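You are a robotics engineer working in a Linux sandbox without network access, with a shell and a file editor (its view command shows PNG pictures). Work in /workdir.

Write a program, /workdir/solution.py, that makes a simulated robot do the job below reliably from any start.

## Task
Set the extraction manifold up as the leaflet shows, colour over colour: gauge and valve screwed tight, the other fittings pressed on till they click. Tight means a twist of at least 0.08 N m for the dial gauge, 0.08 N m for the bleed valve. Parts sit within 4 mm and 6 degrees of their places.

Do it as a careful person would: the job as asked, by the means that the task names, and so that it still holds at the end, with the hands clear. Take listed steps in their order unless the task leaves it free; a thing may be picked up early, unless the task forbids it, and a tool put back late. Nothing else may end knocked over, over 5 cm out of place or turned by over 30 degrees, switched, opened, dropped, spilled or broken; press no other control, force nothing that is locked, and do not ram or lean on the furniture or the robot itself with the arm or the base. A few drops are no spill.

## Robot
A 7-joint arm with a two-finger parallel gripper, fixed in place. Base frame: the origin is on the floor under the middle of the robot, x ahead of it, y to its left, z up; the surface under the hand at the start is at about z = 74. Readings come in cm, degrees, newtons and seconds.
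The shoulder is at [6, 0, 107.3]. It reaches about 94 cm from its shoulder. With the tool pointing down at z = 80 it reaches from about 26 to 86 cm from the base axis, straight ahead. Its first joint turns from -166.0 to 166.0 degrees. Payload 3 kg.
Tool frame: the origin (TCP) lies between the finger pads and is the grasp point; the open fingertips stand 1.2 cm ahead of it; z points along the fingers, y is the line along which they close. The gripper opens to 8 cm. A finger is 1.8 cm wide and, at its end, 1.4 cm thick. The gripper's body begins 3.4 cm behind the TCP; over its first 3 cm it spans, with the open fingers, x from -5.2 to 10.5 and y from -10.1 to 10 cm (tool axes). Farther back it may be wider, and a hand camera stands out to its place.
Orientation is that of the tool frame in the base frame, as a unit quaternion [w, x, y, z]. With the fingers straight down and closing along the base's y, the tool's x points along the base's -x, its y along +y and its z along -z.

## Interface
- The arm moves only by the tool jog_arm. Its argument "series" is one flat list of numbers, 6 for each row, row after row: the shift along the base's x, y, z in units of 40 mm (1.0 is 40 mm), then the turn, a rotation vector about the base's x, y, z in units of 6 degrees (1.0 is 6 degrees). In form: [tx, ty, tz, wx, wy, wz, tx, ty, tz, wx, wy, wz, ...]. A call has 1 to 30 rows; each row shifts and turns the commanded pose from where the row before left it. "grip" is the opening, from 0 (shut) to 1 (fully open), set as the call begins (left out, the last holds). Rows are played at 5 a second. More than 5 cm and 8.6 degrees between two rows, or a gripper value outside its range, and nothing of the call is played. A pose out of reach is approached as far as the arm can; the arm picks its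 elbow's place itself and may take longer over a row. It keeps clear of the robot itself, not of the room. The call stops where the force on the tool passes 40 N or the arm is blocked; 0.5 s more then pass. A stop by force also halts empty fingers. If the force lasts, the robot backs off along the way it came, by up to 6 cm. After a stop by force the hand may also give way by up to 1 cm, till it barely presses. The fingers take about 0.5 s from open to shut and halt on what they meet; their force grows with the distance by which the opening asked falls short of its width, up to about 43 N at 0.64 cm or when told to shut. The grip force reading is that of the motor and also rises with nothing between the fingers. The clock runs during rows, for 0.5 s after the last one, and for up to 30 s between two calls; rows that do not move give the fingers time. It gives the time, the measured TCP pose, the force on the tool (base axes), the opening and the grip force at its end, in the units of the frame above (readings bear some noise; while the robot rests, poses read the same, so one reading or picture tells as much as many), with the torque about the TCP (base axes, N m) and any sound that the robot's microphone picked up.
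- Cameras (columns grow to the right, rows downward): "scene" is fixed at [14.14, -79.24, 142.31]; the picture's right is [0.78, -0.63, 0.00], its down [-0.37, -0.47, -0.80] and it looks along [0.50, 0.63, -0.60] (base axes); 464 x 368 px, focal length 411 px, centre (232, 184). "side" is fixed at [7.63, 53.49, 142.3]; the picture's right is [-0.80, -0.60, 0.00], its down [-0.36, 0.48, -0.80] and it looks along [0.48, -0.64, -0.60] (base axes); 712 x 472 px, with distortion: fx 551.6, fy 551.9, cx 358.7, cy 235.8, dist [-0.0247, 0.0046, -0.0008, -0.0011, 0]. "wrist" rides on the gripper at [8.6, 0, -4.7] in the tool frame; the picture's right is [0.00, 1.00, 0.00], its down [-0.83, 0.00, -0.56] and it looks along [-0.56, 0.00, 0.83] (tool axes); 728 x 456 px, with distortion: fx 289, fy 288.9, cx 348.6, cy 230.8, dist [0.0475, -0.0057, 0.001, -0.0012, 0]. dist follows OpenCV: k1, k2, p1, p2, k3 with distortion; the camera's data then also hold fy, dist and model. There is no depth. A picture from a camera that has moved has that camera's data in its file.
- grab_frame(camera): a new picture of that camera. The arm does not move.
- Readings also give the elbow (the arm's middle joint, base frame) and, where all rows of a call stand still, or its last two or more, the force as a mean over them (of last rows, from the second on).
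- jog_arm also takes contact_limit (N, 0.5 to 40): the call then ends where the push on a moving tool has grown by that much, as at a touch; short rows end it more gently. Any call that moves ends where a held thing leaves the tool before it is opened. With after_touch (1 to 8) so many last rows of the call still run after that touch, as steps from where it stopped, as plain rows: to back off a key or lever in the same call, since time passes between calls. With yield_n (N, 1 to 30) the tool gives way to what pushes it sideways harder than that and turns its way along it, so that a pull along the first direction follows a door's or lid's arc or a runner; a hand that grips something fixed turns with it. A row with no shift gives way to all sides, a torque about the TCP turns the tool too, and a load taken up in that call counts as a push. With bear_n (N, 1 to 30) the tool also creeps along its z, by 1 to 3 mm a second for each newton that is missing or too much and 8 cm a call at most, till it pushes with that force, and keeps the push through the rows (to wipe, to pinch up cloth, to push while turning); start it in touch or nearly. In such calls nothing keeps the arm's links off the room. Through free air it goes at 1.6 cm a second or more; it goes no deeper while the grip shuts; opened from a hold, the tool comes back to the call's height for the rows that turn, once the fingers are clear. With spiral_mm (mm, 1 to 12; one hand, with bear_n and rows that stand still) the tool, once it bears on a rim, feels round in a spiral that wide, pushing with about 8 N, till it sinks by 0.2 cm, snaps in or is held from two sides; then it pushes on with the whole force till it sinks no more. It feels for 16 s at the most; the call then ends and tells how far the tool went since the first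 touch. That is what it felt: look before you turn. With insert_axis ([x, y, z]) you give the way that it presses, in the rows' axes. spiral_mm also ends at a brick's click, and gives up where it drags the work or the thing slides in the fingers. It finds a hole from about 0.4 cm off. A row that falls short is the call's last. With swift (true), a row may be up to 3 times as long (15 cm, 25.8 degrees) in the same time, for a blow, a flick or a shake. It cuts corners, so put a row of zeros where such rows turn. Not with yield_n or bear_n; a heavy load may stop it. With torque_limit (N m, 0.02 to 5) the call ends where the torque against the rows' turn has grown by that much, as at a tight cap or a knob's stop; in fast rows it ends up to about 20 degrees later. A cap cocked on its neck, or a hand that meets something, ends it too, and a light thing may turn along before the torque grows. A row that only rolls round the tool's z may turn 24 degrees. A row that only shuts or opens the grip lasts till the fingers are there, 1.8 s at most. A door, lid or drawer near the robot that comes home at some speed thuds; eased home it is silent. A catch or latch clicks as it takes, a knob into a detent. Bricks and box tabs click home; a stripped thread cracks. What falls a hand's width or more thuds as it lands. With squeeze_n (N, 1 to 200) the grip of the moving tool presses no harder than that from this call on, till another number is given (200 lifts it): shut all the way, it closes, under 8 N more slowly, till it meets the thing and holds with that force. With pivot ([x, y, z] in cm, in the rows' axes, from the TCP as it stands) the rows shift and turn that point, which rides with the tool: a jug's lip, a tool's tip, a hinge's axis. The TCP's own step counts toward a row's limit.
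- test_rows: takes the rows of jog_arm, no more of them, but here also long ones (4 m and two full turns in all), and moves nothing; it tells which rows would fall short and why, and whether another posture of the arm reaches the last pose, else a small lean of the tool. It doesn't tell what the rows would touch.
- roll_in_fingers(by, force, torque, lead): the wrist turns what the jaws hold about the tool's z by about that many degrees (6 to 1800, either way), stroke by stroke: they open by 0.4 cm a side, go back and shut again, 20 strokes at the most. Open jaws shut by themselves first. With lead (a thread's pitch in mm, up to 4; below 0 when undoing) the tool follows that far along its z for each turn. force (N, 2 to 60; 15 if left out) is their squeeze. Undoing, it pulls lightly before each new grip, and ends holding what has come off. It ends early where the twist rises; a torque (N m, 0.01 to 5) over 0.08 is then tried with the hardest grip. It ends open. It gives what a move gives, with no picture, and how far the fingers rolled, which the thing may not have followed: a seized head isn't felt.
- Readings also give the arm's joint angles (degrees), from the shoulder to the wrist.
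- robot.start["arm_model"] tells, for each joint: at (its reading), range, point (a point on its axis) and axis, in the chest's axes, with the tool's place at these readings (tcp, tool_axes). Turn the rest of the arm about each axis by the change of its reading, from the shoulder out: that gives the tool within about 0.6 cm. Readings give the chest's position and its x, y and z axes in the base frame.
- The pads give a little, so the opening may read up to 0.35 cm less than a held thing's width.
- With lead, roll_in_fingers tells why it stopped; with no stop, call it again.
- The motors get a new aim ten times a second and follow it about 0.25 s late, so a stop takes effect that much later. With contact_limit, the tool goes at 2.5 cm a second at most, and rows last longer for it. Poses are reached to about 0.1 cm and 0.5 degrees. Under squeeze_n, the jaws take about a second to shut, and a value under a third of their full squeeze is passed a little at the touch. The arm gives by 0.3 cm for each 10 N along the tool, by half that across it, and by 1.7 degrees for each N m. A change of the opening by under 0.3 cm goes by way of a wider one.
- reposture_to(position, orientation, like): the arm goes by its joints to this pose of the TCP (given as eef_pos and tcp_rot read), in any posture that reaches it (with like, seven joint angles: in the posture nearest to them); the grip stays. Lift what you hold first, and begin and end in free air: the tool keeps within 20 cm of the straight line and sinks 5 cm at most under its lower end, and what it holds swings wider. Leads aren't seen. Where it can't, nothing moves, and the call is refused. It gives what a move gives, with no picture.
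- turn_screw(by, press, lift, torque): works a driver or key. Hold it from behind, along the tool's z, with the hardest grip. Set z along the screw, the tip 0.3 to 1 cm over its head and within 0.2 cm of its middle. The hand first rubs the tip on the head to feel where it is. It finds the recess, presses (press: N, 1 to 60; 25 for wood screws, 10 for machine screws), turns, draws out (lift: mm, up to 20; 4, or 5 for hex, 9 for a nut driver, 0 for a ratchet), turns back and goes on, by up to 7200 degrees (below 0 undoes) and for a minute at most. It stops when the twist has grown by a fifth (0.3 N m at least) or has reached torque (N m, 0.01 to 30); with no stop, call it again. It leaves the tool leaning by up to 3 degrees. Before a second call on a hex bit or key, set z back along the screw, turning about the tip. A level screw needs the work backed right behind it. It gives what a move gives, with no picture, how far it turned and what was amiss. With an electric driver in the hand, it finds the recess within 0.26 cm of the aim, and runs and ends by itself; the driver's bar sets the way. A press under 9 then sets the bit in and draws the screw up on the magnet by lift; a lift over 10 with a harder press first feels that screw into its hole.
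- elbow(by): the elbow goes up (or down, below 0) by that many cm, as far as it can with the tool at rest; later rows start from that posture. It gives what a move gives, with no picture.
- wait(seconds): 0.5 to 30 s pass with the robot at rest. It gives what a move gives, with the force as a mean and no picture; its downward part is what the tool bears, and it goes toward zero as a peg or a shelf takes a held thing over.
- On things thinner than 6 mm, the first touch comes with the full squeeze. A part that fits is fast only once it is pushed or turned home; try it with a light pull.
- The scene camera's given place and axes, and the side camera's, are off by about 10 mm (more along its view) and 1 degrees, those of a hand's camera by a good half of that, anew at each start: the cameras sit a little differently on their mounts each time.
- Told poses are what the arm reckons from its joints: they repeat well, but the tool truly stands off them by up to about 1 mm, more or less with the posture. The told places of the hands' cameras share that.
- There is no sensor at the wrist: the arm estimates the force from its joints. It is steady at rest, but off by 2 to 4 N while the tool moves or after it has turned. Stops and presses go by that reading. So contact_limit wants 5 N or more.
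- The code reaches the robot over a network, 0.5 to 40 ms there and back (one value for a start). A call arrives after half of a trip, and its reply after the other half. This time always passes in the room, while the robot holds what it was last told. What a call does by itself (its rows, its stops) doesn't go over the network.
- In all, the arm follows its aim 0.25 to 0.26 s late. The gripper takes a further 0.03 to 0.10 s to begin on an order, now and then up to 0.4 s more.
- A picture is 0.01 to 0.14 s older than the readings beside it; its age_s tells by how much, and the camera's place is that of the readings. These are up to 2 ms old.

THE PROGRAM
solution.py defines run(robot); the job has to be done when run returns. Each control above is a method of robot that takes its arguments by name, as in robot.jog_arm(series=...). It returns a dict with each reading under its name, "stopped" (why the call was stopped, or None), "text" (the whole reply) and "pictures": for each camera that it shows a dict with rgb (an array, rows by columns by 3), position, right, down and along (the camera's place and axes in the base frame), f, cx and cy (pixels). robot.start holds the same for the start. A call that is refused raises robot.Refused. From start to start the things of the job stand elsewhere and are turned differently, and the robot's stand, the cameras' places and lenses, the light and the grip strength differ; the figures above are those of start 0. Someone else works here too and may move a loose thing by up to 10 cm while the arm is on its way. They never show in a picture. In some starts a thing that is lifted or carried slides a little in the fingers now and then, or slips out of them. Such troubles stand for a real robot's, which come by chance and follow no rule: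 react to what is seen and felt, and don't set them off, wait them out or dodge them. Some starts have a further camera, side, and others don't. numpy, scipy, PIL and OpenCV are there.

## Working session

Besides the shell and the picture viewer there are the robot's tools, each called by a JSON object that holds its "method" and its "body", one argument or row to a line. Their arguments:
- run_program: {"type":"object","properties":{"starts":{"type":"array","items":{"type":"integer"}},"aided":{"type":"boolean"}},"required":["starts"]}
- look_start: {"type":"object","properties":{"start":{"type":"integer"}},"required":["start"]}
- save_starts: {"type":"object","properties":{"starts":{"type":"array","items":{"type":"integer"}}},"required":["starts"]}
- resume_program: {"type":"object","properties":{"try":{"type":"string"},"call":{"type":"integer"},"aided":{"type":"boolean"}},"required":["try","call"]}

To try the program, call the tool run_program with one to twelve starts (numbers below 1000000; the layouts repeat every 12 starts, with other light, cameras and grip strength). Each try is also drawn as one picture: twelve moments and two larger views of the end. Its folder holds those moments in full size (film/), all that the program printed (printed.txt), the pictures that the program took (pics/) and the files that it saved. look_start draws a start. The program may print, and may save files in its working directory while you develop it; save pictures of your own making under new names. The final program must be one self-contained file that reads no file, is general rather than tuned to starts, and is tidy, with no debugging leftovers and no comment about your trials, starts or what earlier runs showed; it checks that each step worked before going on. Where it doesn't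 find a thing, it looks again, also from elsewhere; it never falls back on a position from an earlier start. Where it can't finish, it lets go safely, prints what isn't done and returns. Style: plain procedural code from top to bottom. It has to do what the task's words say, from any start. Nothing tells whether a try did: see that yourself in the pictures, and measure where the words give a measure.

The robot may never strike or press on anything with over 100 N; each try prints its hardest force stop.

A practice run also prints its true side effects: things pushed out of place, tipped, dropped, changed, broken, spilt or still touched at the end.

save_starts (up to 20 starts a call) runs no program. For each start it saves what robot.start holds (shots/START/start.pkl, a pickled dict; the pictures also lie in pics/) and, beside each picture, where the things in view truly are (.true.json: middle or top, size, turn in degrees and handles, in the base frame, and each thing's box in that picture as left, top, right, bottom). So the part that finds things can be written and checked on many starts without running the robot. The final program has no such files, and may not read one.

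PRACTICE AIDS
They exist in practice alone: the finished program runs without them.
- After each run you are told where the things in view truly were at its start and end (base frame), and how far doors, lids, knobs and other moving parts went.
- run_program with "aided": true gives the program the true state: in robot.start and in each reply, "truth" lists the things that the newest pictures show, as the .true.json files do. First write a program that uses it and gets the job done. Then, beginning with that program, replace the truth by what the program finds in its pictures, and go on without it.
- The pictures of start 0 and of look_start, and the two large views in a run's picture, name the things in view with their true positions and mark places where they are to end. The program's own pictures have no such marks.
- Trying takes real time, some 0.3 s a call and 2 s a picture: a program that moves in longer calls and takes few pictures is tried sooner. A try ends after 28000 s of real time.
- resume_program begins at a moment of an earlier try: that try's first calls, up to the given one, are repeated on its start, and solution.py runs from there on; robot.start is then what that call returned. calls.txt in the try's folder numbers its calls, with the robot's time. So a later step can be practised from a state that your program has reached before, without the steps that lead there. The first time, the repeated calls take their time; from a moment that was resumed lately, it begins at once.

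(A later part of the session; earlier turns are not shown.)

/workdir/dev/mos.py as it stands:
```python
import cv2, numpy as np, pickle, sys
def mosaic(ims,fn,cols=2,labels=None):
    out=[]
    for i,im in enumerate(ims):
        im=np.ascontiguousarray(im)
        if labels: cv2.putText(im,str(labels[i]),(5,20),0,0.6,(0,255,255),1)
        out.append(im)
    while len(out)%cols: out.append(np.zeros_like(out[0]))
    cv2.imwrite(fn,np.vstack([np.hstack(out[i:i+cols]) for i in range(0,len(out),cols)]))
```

View /workdir/v/z.png

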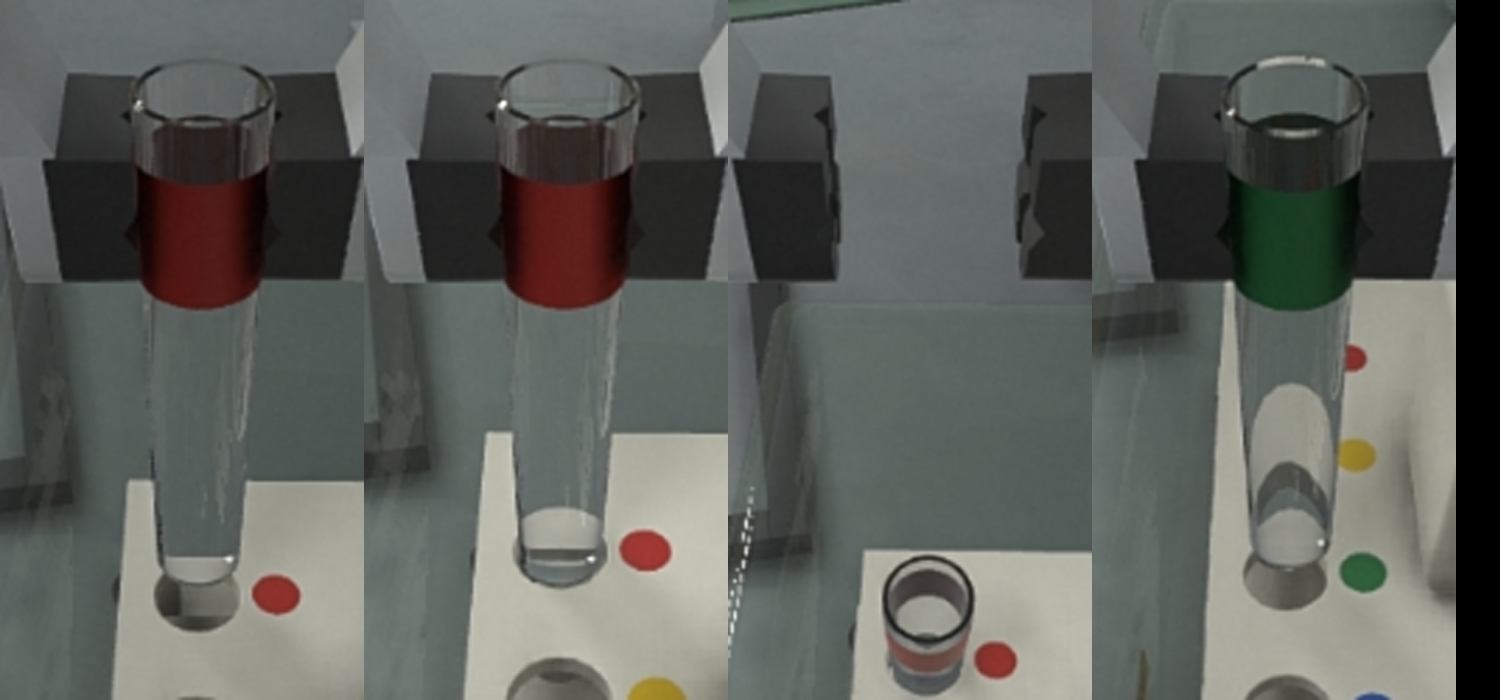

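```bash
cd /workdir; ls; ls src dev runs; wc -l src/*.py dev/*.py; cat src/a_head.py src/b_models.py
```

```text
dev
pics
runs
shots
solution.py
src
start0
v
dev:
T0.pkl
a1.py
ba0.py
base.py
chk.py
e1.py
e2.py
e3.py
exp_head.py
fit0.py
lib.py
mk.sh
mos.py
seeviews.py
tri.py
tri2.py
zoom.py

runs:
002_start1
003_start0
004_start0
005_start0
006_start0
007_start0

src:
a_head.py
b_models.py
c_geom.py
d_fit.py
   11 src/a_head.py
   74 src/b_models.py
   92 src/c_geom.py
  193 src/d_fit.py
   16 dev/a1.py
   36 dev/ba0.py
   26 dev/base.py
   13 dev/chk.py
   18 dev/e1.py
   24 dev/e2.py
   13 dev/e3.py
   38 dev/exp_head.py
   24 dev/fit0.py
   47 dev/lib.py
    9 dev/mos.py
    7 dev/seeviews.py
   83 dev/tri.py
    9 dev/tri2.py
    7 dev/zoom.py
  740 total
"""Sets up the extraction manifold as its leaflet shows.

Lengths are in cm and angles in degrees. Every thing is described by a few boxes and
upright cylinders, whose outlines are fitted to the pictures of the wrist camera.
"""
from types import SimpleNamespace as Record

import cv2
import numpy as np
from scipy.spatial.transform import Rotation

# ---------------------------------------------------------------- the things

TABLE_Z = 74.0
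PAINT = dict(table=(92, 97, 100), white=(185, 185, 176), red=(160, 36, 32), yellow=(185, 155, 25),
             green=(32, 110, 55), blue=(40, 82, 165), brass=(125, 90, 18), grey=(105, 110, 116),
             black=(36, 36, 37), shade=(70, 70, 66), steel=(112, 114, 118), tray=(106, 111, 116),
             label=(170, 145, 25), finger=(0, 0, 0))
PAINTS = list(PAINT)
RGB = np.array(list(PAINT.values()), float)
COLOURS = ("red", "yellow", "green", "blue")


def box(x, y, z0, z1, length, width, paint, fit=1):
    return [0, x, y, z0, z1, length / 2, width / 2, PAINTS.index(paint), fit]


def rod(x, y, z0, z1, diameter, paint, fit=1):
    return [1, x, y, z0, z1, diameter / 2, diameter / 2, PAINTS.index(paint), fit]


def spot(x, y, z, diameter, paint, fit=1):
    return rod(x, y, z, z + 0.01, diameter, paint, fit)


# A thing's x runs along its length, to the right as the leaflet shows it; y points to its back.
ROW_Y = -2.0
ROW_X = dict(zip(COLOURS, (-4.8, -1.6, 1.6, 4.8)))
CORNERS = ((-1, -1), (1, -1), (1, 1), (-1, 1))

TANK = [spot(8.8 * i, 3.6 * j, 0.04, 1.44, "black") for i, j in CORNERS] + [
    box(5.56, -5.26, 1.8, 3.0, 7.0, 0.02, "label")]

RACK = [box(0, 0, 0, 0.3, 18.7, 8.2, "white"), box(0, -0.08, 4.2, 4.65, 16.0, 7.0, "white"),
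        box(0, -2, 0.4, 1.1, 13.0, 2.8, "white", 0), box(0, 1.35, 4.65, 9.75, 4.4, 0.9, "white")]
RACK += [rod(7.3 * i, 2.8 * j, 0.4, 4.2, 0.8, "white", 0) for i, j in CORNERS]
RACK += [spot(x, -0.38, 4.68, 0.95, c) for c, x in ROW_X.items()]
RACK += [spot(x, ROW_Y, 4.65, 1.75, "shade") for x in ROW_X.values()]

GASKET = [box(0, 5.0 * j, 0.0, 1.05, 21.8, 1.3, "black") for j in (-1, 1)]
GASKET += [box(10.25 * i, 0, 0.0, 1.05, 1.3, 8.7, "black") for i in (-1, 1)]

LID = [box(0, 0, 2.65, 3.77, 21.38, 10.88, "white"), box(-1.1, 1.0, 3.8, 6.0, 3.2, 1.0, "white", 0)]
LID += [rod(8.9 * i, 3.65 * j, 0, 2.6, 0.9, "white", 0) for i, j in CORNERS]
LID += [spot(x, -4.2, 3.81, 0.95, c) for c, x in ROW_X.items()]
LID += [rod(x, ROW_Y, 3.8, 4.6, 1.41, c) for c, x in ROW_X.items()]
LID += [rod(x, ROW_Y, 3.8, 4.6, 1.41, "grey") for x in (-8.0, 8.0)]
LID += [rod(-7.2, 2.8, 3.8, 4.6, 1.85, "brass"), rod(3.4, 2.8, 3.8, 4.6, 1.65, "brass"),
        rod(8.4, 2.8, 3.8, 4.6, 1.55, "brass")]

TRAY = [box(0, 0, 0, 2.0, 21.6, 10.0, "tray")]
STAND = [box(0, 0, 0, 3.0, 18.05, 9.05, "tray")]

# The small parts have their origin at their lower tip.
GAUGE = [rod(0, 0, 0, 1.8, 1.0, "brass", 0), rod(0, 0, 1.8, 3.77, 4.07, "black"), spot(0, 0, 3.8, 3.7, "white")]
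VALVE = [rod(0, 0, 0, 2.0, 1.2, "brass"), rod(0, 0, 2.0, 3.3, 2.4, "brass")]
NIPPLE = [rod(0, 0, 0, 0.7, 0.5, "steel", 0), rod(0, 0, 0.7, 1.8, 1.5, "steel"), rod(0, 0, 1.8, 4.3, 0.85, "steel")]
STOPPER = [rod(0, 0, 0, 0.7, 0.4, "black"), rod(0, 0, 0.7, 2.33, 1.22, "black")]


def stopcock(colour):
    return [rod(0, 0, 0, 0.7, 0.4, "white"), rod(0, 0, 0.7, 2.88, 1.2, "white"),
            rod(0, 0, 2.88, 3.8, 1.2, colour), box(0, -1.33, 0.93, 2.86, 0.4, 0.5, colour),
            box(0, -0.15, 1.55, 2.25, 0.7, 1.9, colour, 0)]


def tube(colour):
    return [rod(0, 0, 6.36, 7.9, 1.6, colour)]


def cartridge(colour):
    return [rod(0, 0, 0, 0.8, 0.4, "white"), rod(0, 0, 0.8, 4.53, 1.5, "white"), rod(0, 0, 4.53, 6.1, 1.5, colour),
            rod(0, 0, 6.1, 6.77, 1.5, "white"), rod(0, 0, 6.77, 7.0, 2.1, "white")]
```

```bash
cd /workdir; cat src/c_geom.py src/d_fit.py
```

```text
# ---------------------------------------------------------------- poses and cameras

DOWN = np.diag([-1.0, 1.0, -1.0])
UP = np.array([0.0, 0.0, 1.0])


def turn(axis, degrees):
    return Rotation.from_euler(axis, degrees, degrees=True).as_matrix()


def pose(p=(0, 0, 0), rot=np.eye(3)):
    m = np.eye(4)
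    m[:3, :3], m[:3, 3] = rot, p
    return m


def flat_pose(x, y, z, yaw=0.0):
    return pose((x, y, z), turn("z", yaw))


def step_pose(six):
    return pose(six[:3], Rotation.from_rotvec(six[3:], degrees=True).as_matrix())


def difference(a, b):
    """Shift and turn that lead from pose a to pose b, in a's axes."""
    m = inverse(a) @ b
    return np.r_[m[:3, 3], Rotation.from_matrix(m[:3, :3]).as_rotvec(degrees=True)]


def inverse(m):
    return pose(-m[:3, :3].T @ m[:3, 3], m[:3, :3].T)


def apply(m, points):
    return np.asarray(points, float) @ m[:3, :3].T + m[:3, 3]


def yaw_of(m):
    return np.degrees(np.arctan2(m[1, 0], m[0, 0]))


def tilt_of(m):
    return np.degrees(np.arccos(np.clip(m[2, 2], -1, 1)))


def wrap(degrees):
    return (degrees + 180) % 360 - 180


def project(view, points):
    """Pixels of points that are given in the camera's axes."""
    depth = np.maximum(points[..., 2], 0.5)
    x, y = np.clip(points[..., 0] / depth, -1.8, 1.8), np.clip(points[..., 1] / depth, -1.8, 1.8)
    k1, k2, p1, p2, k3 = view.dist
    r2 = x * x + y * y
    scale = 1 + r2 * (k1 + r2 * (k2 + r2 * k3))
    u = x * scale + 2 * p1 * x * y + p2 * (r2 + 2 * x * x)
    v = y * scale + 2 * p2 * x * y + p1 * (r2 + 2 * y * y)
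    return np.stack([u * view.focal[0] + view.centre[0], v * view.focal[1] + view.centre[1]], -1)


def sample(image, pixels):
    pixels = pixels.astype(np.float32)
    return cv2.remap(image, pixels[..., 0], pixels[..., 1], cv2.INTER_LINEAR, borderMode=cv2.BORDER_CONSTANT)


def make_view(picture, opening):
    axes = Rotation.from_matrix(np.c_[picture["right"], picture["down"], picture["along"]]).as_matrix()
    image = cv2.GaussianBlur(picture["rgb"].astype(np.float32), (0, 0), 0.7)
    spread = image.max(2) / (image.min(2) + 1)
    neutral = image[(spread < 1.5) & (image.min(2) > 30)]
    middle = np.median(neutral, 0) if len(neutral) > 1000 else RGB[0]
    image *= (RGB[0] / middle).astype(np.float32)
    return Record(image=image, told=pose(picture["position"], axes), offset=np.eye(4), opening=opening,
                  focal=(picture["f"], picture.get("fy", picture["f"])), centre=(picture["cx"], picture["cy"]),
                  dist=np.array(picture.get("dist", np.zeros(5)), float))


# The wrist camera in the tool's frame: as it is told, and the correction found by calibration.
TOLD_MOUNT = pose((8.58, 0.02, -4.68), turn("y", -34.25) @ turn("z", 90))
rig = Record(correction=np.eye(4))


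def camera_of(view):
    return view.told @ rig.correction @ view.offset


def tool_of(view):
    return view.told @ inverse(TOLD_MOUNT)


# ---------------------------------------------------------------- fitting outlines to pictures

def make_thing(name, solids, where=None, slack=None):
    """slack: how far the pose may differ from where it is expected (three shifts, three turns)."""
    return Record(name=name, solids=np.array(solids, float), pose=where, slack=slack)


def fingers_in(view):
    half = view.opening / 2
    solids = []
    for side in (-1, 1):
        solids += [box(0, side * (half + 0.7), -1.2, 1.35, 2.1, 1.6, "finger", 0),
                   box(0, side * (half + 1.3), -2.4, -0.4, 2.3, 2.3, "finger", 0),
                   box(0, side * (half + 1.7), -4.5, -2.4, 2.5, 2.6, "finger", 0)]
    return make_thing("fingers", solids, tool_of(view))


def cast(things, eye, rays):
    """For each ray the distance, the paint and the upward facing of the first solid that it meets."""
    best = np.full(len(rays), np.inf)
    paint, top = np.zeros(len(rays), int), np.ones(len(rays), bool)
    for thing in things:
        s = thing.solids
        o = apply(inverse(thing.pose), eye)
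        d = rays @ thing.pose[:3, :3] + 1e-12
        dx, dy, dz = d[:, :1], d[:, 1:2], d[:, 2:]
        ox, oy = o[0] - s[:, 1], o[1] - s[:, 2]
        z0, z1 = (s[:, 3] - o[2]) / dz, (s[:, 4] - o[2]) / dz
        x0, x1, y0, y1 = (-s[:, 5] - ox) / dx, (s[:, 5] - ox) / dx, (-s[:, 6] - oy) / dy, (s[:, 6] - oy) / dy
        a, b = dx * dx + dy * dy, dx * ox + dy * oy
        square = b * b - a * (ox * ox + oy * oy - s[:, 5] ** 2)
        root = np.sqrt(np.maximum(square, 0))
        is_rod = s[:, 0] == 1
        enter = np.where(is_rod, (-b - root) / a, np.maximum(np.minimum(x0, x1), np.minimum(y0, y1)))
        leave = np.where(is_rod, (-b + root) / a, np.minimum(np.maximum(x0, x1), np.maximum(y0, y1)))
        near = np.maximum(enter, np.minimum(z0, z1))
        near[(near >= np.minimum(leave, np.maximum(z0, z1))) | (near < 0)] = np.inf
        first = near.argmin(1)
        rows = np.arange(len(rays))
        closer = near[rows, first] < best
        best[closer] = near[rows, first][closer]
        paint[closer] = s[first, 7][closer]
        top[closer] = (near[rows, first] > enter[rows, first])[closer]
    return best, paint, top


def outline(solids, eye, spacing):
    """Points and directions along the edges of the solids, with each point's solid."""
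    points, directions, owners = [], [], []

    def line(a, b, owner):
        n = int(np.clip(np.linalg.norm(b - a) / spacing, 0, 30))
        points.append(a + np.outer((np.arange(n) + 0.5) / max(n, 1), b - a))
        directions.append(np.tile((b - a) / np.linalg.norm(b - a), (n, 1)))
        owners.append(np.full(n, owner))

    for i, (is_rod, x, y, z0, z1, hx, hy, _, fit) in enumerate(solids):
        if not fit:
            continue
        levels = (z0, z1) if z1 - z0 > 0.05 else (z1,)
        if is_rod:
            n = int(np.clip(2 * np.pi * hx / spacing, 12, 48))
            c, s = np.cos(np.arange(n) * 2 * np.pi / n), np.sin(np.arange(n) * 2 * np.pi / n)
            for z in levels:
                points.append(np.c_[x + hx * c, y + hx * s, np.full(n, z)])
                directions.append(np.c_[-s, c, np.zeros(n)])
                owners.append(np.full(n, i))
            away = np.hypot(eye[0] - x, eye[1] - y)
            angles = np.arctan2(eye[1] - y, eye[0] - x) + np.array([-1, 1]) * np.arccos(min(1, hx / (away + 1e-9)))
            uprights = np.c_[x + hx * np.cos(angles), y + hx * np.sin(angles)]
        else:
            uprights = np.array(CORNERS) * (hx, hy) + (x, y)
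            for z in levels:
                for k in range(4):
                    line(np.r_[uprights[k - 1], z], np.r_[uprights[k], z], i)
        for corner in uprights:
            line(np.r_[corner, z0], np.r_[corner, z1], i)
    return np.vstack(points), np.vstack(directions), np.concatenate(owners)


def visible_edges(view, thing, scene):
    """The points of the thing's outline that the view shows, and the change of colour across each."""
    camera = camera_of(view)
    to_camera = inverse(camera) @ thing.pose
    eye = inverse(to_camera)[:3, 3]
    points, directions, owners = outline(thing.solids, eye, 4 * np.linalg.norm(eye) / view.focal[0])
    seen = apply(to_camera, points)
    pixels = project(view, seen)
    size = np.array(view.image.shape[1::-1])
    keep = (seen[:, 2] > 3) & (pixels > 6).all(1) & (pixels < size - 7).all(1)
    points, directions, owners, seen = points[keep], directions[keep], owners[keep], seen[keep]
    distance = np.linalg.norm(seen, axis=1)
    rays = seen / distance[:, None]
    along = directions @ to_camera[:3, :3].T
    across = np.cross(rays, along)
    across /= np.linalg.norm(across, axis=1, keepdims=True) + 1e-9
    probes = np.vstack([rays + across * k / view.focal[0] for k in (-2.2, -0.3, 0.3, 2.2)])
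    others = [other for other in scene if other is not thing and other.pose is not None]
    depth, paint, top = (a.reshape(4, -1) for a in cast(
        [thing, fingers_in(view)] + others, camera[:3, 3], probes @ camera[:3, :3].T))
    colour = RGB[paint] * np.where(top, 1.0, 0.8)[..., None]
    change = colour[2] - colour[1]
    keep = (abs(np.minimum(depth[1], depth[2]) - distance) < 0.4) & (np.linalg.norm(change, axis=1) > 12)
    keep &= (paint[0] == paint[1]) & (paint[2] == paint[3]) & (paint != PAINTS.index("finger")).all(0)
    keep &= (paint[1] != paint[2]) | (paint[1] == PAINTS.index("tray"))
    pixels = project(view, seen)
    tangent = project(view, seen + 0.01 * along) - pixels
    normal = np.c_[-tangent[:, 1], tangent[:, 0]] / (np.linalg.norm(tangent, axis=1, keepdims=True) + 1e-12)
    normal *= np.sign(((project(view, seen + 0.01 * across) - pixels) * normal).sum(1, keepdims=True))
    return Record(view=view, thing=thing, points=points[keep], normal=normal[keep], change=change[keep],
                  owners=owners[keep])


def search_edges(edges, reach):
    """Looks across each edge point, up to reach pixels either way, for its change of colour."""
    view, normal = edges.view, edges.normal
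    pixels = project(view, apply(inverse(camera_of(view)) @ edges.thing.pose, edges.points))
    steps = np.arange(-reach - 1.5, reach + 1.6, 0.5)
    line = pixels[:, None] + steps[None, :, None] * normal[:, None]
    tangent = np.c_[normal[:, 1], -normal[:, 0]][:, None]
    profile = sum(sample(view.image, line + k * tangent) for k in (-1, 0, 1)) / 3
    slope = profile[:, 4:] - profile[:, :-4]
    contrast = np.linalg.norm(edges.change, axis=1)
    match = (slope * edges.change[:, None]).sum(2) / contrast[:, None]
    match = np.maximum(match, 0) ** 2 / (np.linalg.norm(slope, axis=2) + 1e-6)
    offsets = steps[2:-2]
    peak = (match[:, 1:-1] >= match[:, :-2]) & (match[:, 1:-1] > match[:, 2:])
    merit = np.minimum(match[:, 1:-1], contrast[:, None]) * peak * np.exp(-0.5 * (offsets[1:-1] / reach) ** 2)
    k, rows = merit.argmax(1) + 1, np.arange(len(pixels))
    before, at, after = match[rows, k - 1], match[rows, k], match[rows, k + 1]
    shift = offsets[k] + 0.25 * np.clip((before - after) / (before - 2 * at + after - 1e-9), -1, 1)
    edges.found = pixels + shift[:, None] * normal
    edges.trust = (merit.max(1) > 0) * (at > 3 + 0.1 * contrast) * np.clip(at / 25, 0.2, 1)


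def edge_errors(edges):
    """Pixels by which each edge point is off, and their change with the thing's and the camera's pose."""
    view = edges.view
    to_camera = inverse(camera_of(view)) @ edges.thing.pose
    seen = apply(to_camera, edges.points)
    error = ((project(view, seen) - edges.found) * edges.normal).sum(1)
    push = np.c_[edges.normal, -(edges.normal * seen[:, :2]).sum(1) / seen[:, 2]] * view.focal[0] / seen[:, 2:]
    own = push @ to_camera[:3, :3]
    return (error, np.c_[own, np.radians(np.cross(edges.points, own))],
            -np.c_[push, np.radians(np.cross(seen, push))])


def fit(things, views, scene=(), reaches=(8, 5, 3, 2), calibrate=False):
    """Moves the things till their outlines lie on the pictures; with calibrate, the camera's mount too.

    Each thing gets .support (the share of its edge points that were found in place), .count (their
    number) and .doubt (the spread left in its pose).
    """
    scene = list(things) + [other for other in scene if all(other is not thing for thing in things)]
    expected = [thing.pose for thing in things]
    slack = [thing.slack for thing in things]
    if calibrate:
        slack += [(2, 2, 2, 2, 2, 2)] + [(0.03, 0.03, 0.03, 0.05, 0.05, 0.05)] * len(views)
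    prior = np.diag(1 / np.array(slack, float).ravel() ** 2)
    for reach in reaches:
        groups = [(i, j, visible_edges(view, thing, scene))
                  for i, thing in enumerate(things) for j, view in enumerate(views)]
        groups = [group for group in groups if len(group[2].points) > 3]
        for _, _, edges in groups:
            search_edges(edges, reach)
        for _ in range(4):
            state = [difference(a, thing.pose) for a, thing in zip(expected, things)]
            if calibrate:
                state += [difference(np.eye(4), m) for m in [rig.correction] + [view.offset for view in views]]
            normal, pull = prior.copy(), -prior @ np.ravel(state)
            for i, j, edges in groups:
                error, by_thing, by_camera = edge_errors(edges)
                blocks = [i, len(things), len(things) + 1 + j] if calibrate else [i]
                columns = np.ravel([range(6 * b, 6 * b + 6) for b in blocks])
                slopes = np.hstack([by_thing, by_camera, by_camera][:len(blocks)])
                weight = edges.trust / (1 + (error / (0.3 * reach)) ** 2) ** 2
                normal[np.ix_(columns, columns)] += slopes.T @ (slopes * weight[:, None])
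                pull[columns] -= slopes.T @ (weight * error)
            steps = [step_pose(six) for six in np.linalg.solve(normal, pull).reshape(-1, 6)]
            for thing, step in zip(things, steps):
                thing.pose = thing.pose @ step
            if calibrate:
                rig.correction = rig.correction @ steps[len(things)]
                for view, step in zip(views, steps[len(things) + 1:]):
                    view.offset = view.offset @ step
    doubt = np.sqrt(np.diag(np.linalg.inv(normal))).reshape(-1, 6)
    for k, thing in enumerate(things):
        good = [(abs(edge_errors(edges)[0]) < 1.2) & (edges.trust > 0) for i, _, edges in groups if i == k]
        good = np.concatenate(good + [np.zeros(0, bool)])
        thing.count, thing.support, thing.doubt = good.sum(), good.sum() / max(len(good), 1), doubt[k]
    return [edges for _, _, edges in groups]
```

```bash
cd /workdir; cat dev/lib.py dev/exp_head.py dev/mk.sh dev/seeviews.py dev/e3.py
```

```text
import glob, pickle, json, sys
_src=''.join(open(f).read() for f in sorted(glob.glob('/workdir/src/*.py')))
exec(compile(_src,'solution','exec'),globals())
np.set_printoptions(precision=3,suppress=True,linewidth=220)
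def overlay(view,groups,k=2,crop=True,pad=15):
    im=np.clip(view.image[...,::-1]*1.15,0,255).astype(np.uint8)
    im=cv2.resize(im,None,fx=k,fy=k,interpolation=cv2.INTER_CUBIC); allp=[]
    for e in groups:
        if e.view is not view: continue
        px=project(view,apply(inverse(camera_of(view))@e.thing.pose,e.points)); err=edge_errors(e)[0]; allp.append(px)
        for p,r,t in zip(px,err,e.trust):
            c=(255,0,255) if t==0 else (0,255,0) if abs(r)<0.6 else (0,255,255) if abs(r)<1.2 else (0,0,255)
            cv2.circle(im,tuple(np.round(((p+.5)*k-.5)*16).astype(int)),16,c,-1,cv2.LINE_AA,4)
    if crop and allp:
        a=np.vstack(allp); x0,y0=np.maximum((a.min(0)-pad)*k,0).astype(int); x1,y1=((a.max(0)+pad)*k).astype(int); im=im[y0:y1,x0:x1]
    return np.ascontiguousarray(im[::-1,::-1])
def sheet(ims,fn,width=1500,labels=None):
    rows=[[]]; w=0
    for i,im in enumerate(ims):
        im=np.ascontiguousarray(im[:,:width])
        if labels: cv2.putText(im,str(labels[i]),(4,16),0,0.5,(0,255,255),1)
        if w+im.shape[1]>width: rows.append([]); w=0
        rows[-1].append(im); w+=im.shape[1]
    out=[]
    for r in rows:
        h=max(i.shape[0] for i in r); c=np.zeros((h,width,3),np.uint8); x=0
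        for i in r: c[:i.shape[0],x:x+i.shape[1]]=i; x+=i.shape[1]
        out.append(c)
    cv2.imwrite(fn,np.vstack(out))
def refine_dims(groups,name_filter=None):
    """least-squares change of each solid's dims, for each model"""
    acc={}
    for e in groups:
        err,by,_=edge_errors(e); g=by[:,:3]; key=e.thing.name.split(':')[0]
        for i in np.unique(e.owners):
            m=e.owners==i; s=e.thing.solids[i]; P=e.points[m]; G=g[m]
            a=(P[:,0]-s[1])/s[5]; b=(P[:,1]-s[2])/s[6]; t=(P[:,2]-s[3])/(s[4]-s[3])
            if s[0]==1: J=np.c_[G[:,0],G[:,1],G[:,2]*(1-t),G[:,2]*t,(G[:,0]*a+G[:,1]*b)/2,0*a]
            else: J=np.c_[G[:,0],G[:,1],G[:,2]*(1-t),G[:,2]*t,G[:,0]*a/2,G[:,1]*b/2]
            acc.setdefault((key,i),[s,[],[],[]]); A=acc[(key,i)]; A[1].append(J); A[2].append(err[m]); A[3].append(e.trust[m])
    for (key,i),(s,J,r,t) in acc.items():
        if name_filter and key not in name_filter: continue
        J=np.vstack(J); r=np.concatenate(r); t=np.concatenate(t); x=np.zeros(6)
        for it in range(10):
            w=t/(1+((r+J@x)/0.7)**2)**2; x=-np.linalg.solve(J.T@(J*w[:,None])+np.eye(6)*10,J.T@(w*r))
        cur=np.r_[s[1:5],2*s[5],2*s[6]]
        print(f'{key:10s}{i:3d} {PAINTS[int(s[7])]:7s} n={len(r):4d} ok={(t>0).mean():.2f}',(cur+x).round(2),' d',x.round(2),' rms',np.sqrt((w*(r+J@x)**2).sum()/(w.sum()+1e-9)).round(2))
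import pickle
arm=Record(); LOG=[]
def note(r,quiet=False):
    arm.r=r; q=r['tcp_rot']; arm.pose=pose(r['eef_pos'],Rotation.from_quat([q[1],q[2],q[3],q[0]]).as_matrix()); return r
def show(tag):
    r=arm.r; known=('time','eef_pos','tcp_rot','contact_force','moment','grip_width','grasp_force','joint angles','elbow','joints allow','chest','mean force')
    print(tag,'t',r['time'],r['eef_pos'],'F',r['contact_force'],'M',r['moment'],'w',r['grip_width'],r['grasp_force'],'|',' / '.join(l for l in r['text'].split('\n') if not l.startswith(known)))
def rows_to(a,b,step=4.5,ang=8.0):
    d=b[:3,3]-a[:3,3]; w=Rotation.from_matrix(b[:3,:3]@a[:3,:3].T).as_rotvec(degrees=True)
    n=int(max(1,np.ceil(np.linalg.norm(d)/step),np.ceil(np.linalg.norm(w)/ang)))
    return [list(d/4/n)+list(w/6/n)]*n
def jog(rs,**k):
    for i in range(0,len(rs),30):
        r=note(arm.robot.jog_arm(series=[float(v) for row in rs[i:i+30] for v in row],**k))
        if r['stopped']: break
    return r
Z=[[0]*6]
def go(m,step=4.5,rest=1,**k):
    r=jog(rows_to(arm.aim,m,step)+Z*rest,**k)
    arm.aim=arm.pose if r['stopped'] else m@step_pose(0.3*difference(m,arm.pose))
    return r
def special(r,tag):
    note(r); arm.aim=arm.pose; show(tag)
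def grip(w,**k): return jog(Z*3,grip=w/8,**k)
def snap(tag):
    pic=arm.robot.grab_frame(camera='wrist')['pictures']['wrist']
    LOG.append(dict(name=tag,pic=pic,w=arm.r['grip_width'],pose=arm.pose)); pickle.dump(LOG,open('views.pkl','wb')); return make_view(pic,arm.r['grip_width'])
def up(m,dz): return pose((0,0,dz))@m
def over(m,z=99,**k):
    if arm.aim[2,3]<z: go(up(arm.aim,z-arm.aim[2,3]))
    go(up(m,z-m[2,3]),**k)
def hand(x,y,z,yaw,lean=0):
    "tool pose in a thing's frame; yaw 0: camera at the front, fingers close along x"
    return pose((x,y,z),turn('z',90+yaw)@turn('y',-lean)@DOWN)
def start(robot):
    arm.robot=robot; note(robot.start); arm.aim=arm.pose; np.set_printoptions(precision=2,suppress=True,linewidth=200); rig.correction=step_pose(np.r_[0.195,-0.084,-0.83,0.05,-0.296,0.312])
P0=dict(lid=flat_pose(70.554,-36.131,73.9,-108.29),rack=flat_pose(69.923,18.861,73.91,-88.08),tank=flat_pose(61.665,-10.017,73.92,-109.7),
  gasket=flat_pose(56.453,15.082,73.9,-98.98),tray=flat_pose(49.82,-39.693,73.9,-112.64),stand=flat_pose(83.692,17.097,73.95,-100.56))
#!/bin/bash
cd /workdir; cat src/a_head.py src/b_models.py src/c_geom.py src/d_fit.py dev/exp_head.py $1 > solution.py
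import sys; sys.path.insert(0,'/workdir/dev')
from mos import *
L=pickle.load(open(sys.argv[1]+'/views.pkl','rb'))
names=sys.argv[2:]
V=[v for v in L if not names or v['name'] in names]
print([v['name'] for v in L])
mosaic([v['pic']['rgb'][::-1,::-1,::-1] for v in V],'/workdir/v/m.png',2,[v['name'] for v in V])
def run(robot):
    start(robot)
    rack=make_thing('rack',RACK,P0['tank']@flat_pose(0,0,1.0),(1,1,0.1,0.1,0.1,3))
    go(P0['tank']@hand(0,0,19,0)); fit([rack],[snap('rack')]); print('rack',difference(P0['tank'],rack.pose),rack.support)
    for c,x,lean,flip,yaw in [('green',6.6,0,0,90),('red',2.2,4,0,90),('blue',-2.2,10,180,90),('yellow',-6.6,15,0,90)]:
        t=P0['stand']@flat_pose(x,2.4,0.6,15+flip)
        g=hand(0,0,7.9,0,-lean if flip else lean); m=t@g
        over(m,97,grip=2.8/8); go(up(m,4)); snap(c+'_pre'); go(m,1.5); show(c+' at'); print(difference(m,arm.pose),arm.r['joint angles'])
        grip(0,squeeze_n=20); show('grip'); snap(c+'_grip'); go(up(m,3.5),1.0); show('lift')
        d=rack.pose@flat_pose(ROW_X[c],ROW_Y,0.3,yaw)@g
        over(d,97); go(up(d,5.5),2); snap(c+'_over'); show('over')
        go(up(d,-0.5),0.3,contact_limit=6); show('down'); print('   ',difference(d@inverse(g),arm.pose@inverse(g))); snap(c+'_down')
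        go(up(arm.aim,0.15)); grip(2.3); show('open'); go(up(arm.aim,4),1.0); show('up'); snap(c+'_after')
```

View /workdir/start0/pics/000_scene.png

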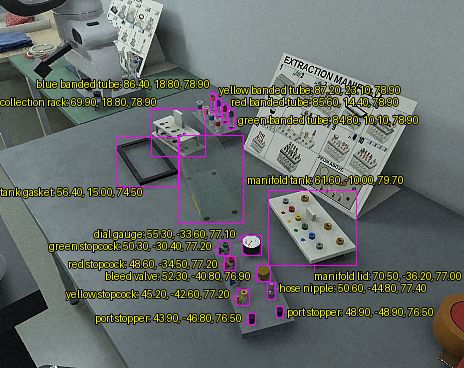

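```bash
cd /workdir; ls v runs/004_start0 runs/007_start0 runs/007_start0/film; cat dev/mos.py dev/zoom.py dev/fit0.py dev/e1.py dev/e2.py; python3 dev/seeviews.py runs/004_start0 | head -3
```

```text
runs/004_start0:
calls.txt
film
film.png
pics
printed.txt
solution.py
views.pkl

runs/007_start0:
calls.txt
film
film.png
pics
printed.txt
solution.py
views.pkl

runs/007_start0/film:
00_0s.png
01_11s.png
02_22s.png
03_37s.png
04_50s.png
05_62s.png
06_80s.png
07_91s.png
08_103s.png
09_115s.png
10_132s.png
11_141s.png

v:
fingers.png
fit.png
gas.png
l0.png
l1.png
l2.png
l3.png
l4.png
l5.png
lid.png
m.png
o.png
rack.png
scene0.png
scene1.png
scene2.png
side0.png
side1.png
side2.png
tank.png
tube.png
wrist0.png
wrist1.png
wrist2.png
z.png
import cv2, numpy as np, pickle, sys
def mosaic(ims,fn,cols=2,labels=None):
    out=[]
    for i,im in enumerate(ims):
        im=np.ascontiguousarray(im)
        if labels: cv2.putText(im,str(labels[i]),(5,20),0,0.6,(0,255,255),1)
        out.append(im)
    while len(out)%cols: out.append(np.zeros_like(out[0]))
    cv2.imwrite(fn,np.vstack([np.hstack(out[i:i+cols]) for i in range(0,len(out),cols)]))
import cv2, numpy as np, pickle, sys
def crop(rgb,x0,y0,w,h,k): return cv2.resize(np.ascontiguousarray(rgb[::-1,::-1,::-1][y0:y0+h,x0:x0+w]),None,fx=k,fy=k,interpolation=cv2.INTER_CUBIC)
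if __name__=='__main__':
    L={v['name']:v['pic']['rgb'] for v in pickle.load(open('runs/004_start0/views.pkl','rb'))}
    a=crop(L['fit_f'],280,130,240,230,3); b=crop(L['fit_e'],220,130,240,230,3)
    c=crop(L['lid_a'],190,170,240,180,3); d=crop(L['tube_c'],220,250,240,180,3)
    cv2.imwrite('v/z.png',np.vstack([np.hstack([a,b]),np.hstack([c,d])]))
import sys,time; sys.path.insert(0,'dev')
from lib import *
L=pickle.load(open('runs/004_start0/views.pkl','rb'))
V={v['name']:make_view(v['pic'],8.0) for v in L}
print(np.mean([difference(TOLD_MOUNT,inverse(pose(v['p'],v['R']))@V[v['name']].told) for v in L],0))
rig.correction=step_pose(np.r_[0.191,-0.055,-0.863,0.071,-0.281,0.321])
FL=(1,1,0.1,0.1,0.1,3); SM=(0.3,0.3,0.1,0.3,0.3,3)
T=[make_thing('lid',LID,flat_pose(70.5,-36.2,74,-108),FL),make_thing('rack',RACK,flat_pose(69.9,18.8,74,-88),FL),
   make_thing('tank',TANK,flat_pose(61.6,-10,74,-110),FL),make_thing('gasket',GASKET,flat_pose(56.4,15,74,-99),FL)]
tray=flat_pose(49.5,-39,74,-113)@flat_pose(0.52,0.56,0); tray=flat_pose(49.82,-39.70,74,-112.65); stand=flat_pose(83.762,16.958,74,-100.56)@flat_pose(-0.13,-0.08,0)
T+=[make_thing('tray',TRAY,tray,FL),make_thing('stand',STAND,stand,FL)]
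for n,m,x,y,z in [('gauge',GAUGE,-7.85,2.65,1.2),('valve',VALVE,-0.05,2.7,1.2),('nipple',NIPPLE,4.3,2.7,1.25),('stopper:b',STOPPER,8.75,2.7,1.3),('stopper:f',STOPPER,8.75,-2.7,1.3)]:
    T.append(make_thing(n,m,tray@flat_pose(x,y,z),SM))
for c,x in zip(['green','red','blue','yellow'],[-8.75,-4.35,0.05,4.4]): T.append(make_thing('stopcock:'+c,stopcock(c),tray@flat_pose(x,-2.7,1.3),SM))
for c,x in zip(['yellow','blue','red','green'],[-6.6,-2.2,2.2,6.6]): T.append(make_thing('tube:'+c,tube(c),stand@flat_pose(x,2.35,0.6),SM))
for c,x in zip(['green','yellow','blue','red'],[-6.6,-2.2,2.2,6.6]): T.append(make_thing('cartridge:'+c,cartridge(c),stand@flat_pose(x,-2.35,0.6)@pose(rot=turn('y',2)),(0.3,0.3,0.03,3,3,3)))
t0=time.time()
G=fit(T,list(V.values()),reaches=(5,3,2,2),calibrate=True); print(time.time()-t0)
print('mount',difference(np.eye(4),rig.correction))
for t in T: print(t.name,t.pose[:3,3],round(yaw_of(t.pose),2),round(tilt_of(t.pose),2),round(t.support,2),t.count, difference(tray if T.index(t)<15 else stand,t.pose) if T.index(t)>5 else '')
print(np.array([difference(np.eye(4),v.offset) for v in V.values()]).std(0))
refine_dims(G)
sheet([overlay(V[n],G,2) for n in ['lid_a','fit_c','rack_b','tube_b']],'v/o.png')
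pickle.dump((T,rig.correction),open('dev/T0.pkl','wb'))
def run(robot):
    start(robot); rig.correction=step_pose(np.r_[0.195,-0.084,-0.83,0.05,-0.296,0.312])
    g=hand(0,1.3,8.9,90); m=P0['rack']@g
    over(m,92); print(difference(up(m,92-m[2,3]),arm.pose)); 
    for i in range(3): note(robot.wait(seconds=0.5)); print('wait',difference(up(m,92-m[2,3]),arm.pose))
    for i in range(3): jog(Z); print('zero',difference(up(m,92-m[2,3]),arm.pose))
    for i in range(3): go(up(m,92-m[2,3])); print('again',difference(up(m,92-m[2,3]),arm.pose))
    grip(3); snap('rack_pre'); go(up(m,2)); fine(m); print(difference(m,arm.pose)); show('at'); snap('rack_at')
    grip(0); show('grip'); snap('rack_grip'); go(up(m,3),1); show('lift'); snap('rack_lift')
    t=P0['tank']@flat_pose(0,0,0.8)@g
    over(t,97); show('over'); snap('rack_over')
    fine(up(t,11.5)); show('rim'); snap('rack_rim')
    go(up(t,1),1,contact_limit=8); show('in'); snap('rack_in')
    go(up(t,-1),0.2,contact_limit=8); show('down'); snap('rack_down'); print(difference(t,arm.pose))
    note(robot.wait(seconds=1)); show('wait')
    grip(1.8); show('open'); snap('rack_open'); go(up(arm.pose,6),1.5); snap('rack_above'); grip(8)
    t=P0['tank']@hand(0,0,19,0); go(t); snap('rack_in_tank')
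    t=P0['tank']@hand(0,-8,17,0,15); go(t); snap('rack_in_tank2')
def run(robot):
    start(robot); np.set_printoptions(precision=3,suppress=True,linewidth=200)
    cmd=tool_of(make_view(robot.start['pictures']['wrist'],8))
    def to(m,pic=True,step=4.5,rest=1):
        nonlocal cmd
        jog(rows_to(cmd,m,step)+Z*rest); cmd=m
        b=lambda a: np.r_[a[:3,3]-cmd[:3,3],Rotation.from_matrix(a[:3,:3]@cmd[:3,:3].T).as_rotvec(degrees=True)]
        print(b(arm.pose), b(tool_of(snap('x'))) if pic else '', arm.r['contact_force'])
    m=P0['tank']@hand(0,0,19,90)
    to(m); to(m)
    print('x steps')
    for i in range(6): to(pose((0.03,0,0))@cmd)
    print('back')
    for i in range(6): to(pose((-0.03,0,0))@cmd)
    print('y steps')
    for i in range(5): to(pose((0,0.04,0))@cmd)
    print('down')
    for i in range(3): to(up(cmd,-1))
    print('repeat')
    for d in [(3,0,3),(-3,0,3),(0,3,3),(0,-3,3)]:
        to(pose(d)@m,False); to(up(m,3),False); to(m)
    print('slow')
    for d in [(3,0,3),(-3,0,3),(0,3,3),(0,-3,3)]:
        to(pose(d)@m,False); to(up(m,3),False); to(m,step=0.3)
['lid_top', 'lid_a', 'lid_b', 'lid_c', 'lid_d', 'fit_top', 'fit_a', 'fit_b', 'fit_c', 'fit_d', 'fit_e', 'fit_f', 'tank_top', 'tank_a', 'tank_b', 'tank_c', 'gas_top', 'gas_a', 'gas_b', 'rack_top', 'rack_a', 'rack_b', 'rack_c', 'tube_top', 'tube_a', 'tube_b', 'tube_c']
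```

```bash
cd /workdir; python3 dev/seeviews.py runs/004_start0 lid_top lid_a fit_top fit_e tank_top tube_b >/dev/null; cat runs/007_start0/calls.txt | head -30
```

```text
1 3.4 s jog_arm
2 4.4 s wait
3 5.4 s wait
4 6.4 s wait
5 7.2 s jog_arm
6 7.9 s jog_arm
7 8.6 s jog_arm
8 9.8 s jog_arm
9 10.9 s jog_arm
10 12.0 s jog_arm
11 13.3 s jog_arm
12 13.4 s grab_frame
13 14.8 s jog_arm
14 15.9 s jog_arm
15 17.1 s jog_arm
16 17.1 s grab_frame
17 18.5 s jog_arm
18 18.5 s grab_frame
19 20.1 s jog_arm
20 20.2 s grab_frame
21 21.8 s jog_arm
22 24.1 s jog_arm
23 24.1 s grab_frame
24 25.4 s jog_arm
25 26.5 s jog_arm
26 26.5 s grab_frame
27 31.7 s jog_arm
28 31.7 s grab_frame
29 33.8 s jog_arm
30 33.8 s grab_frame
```

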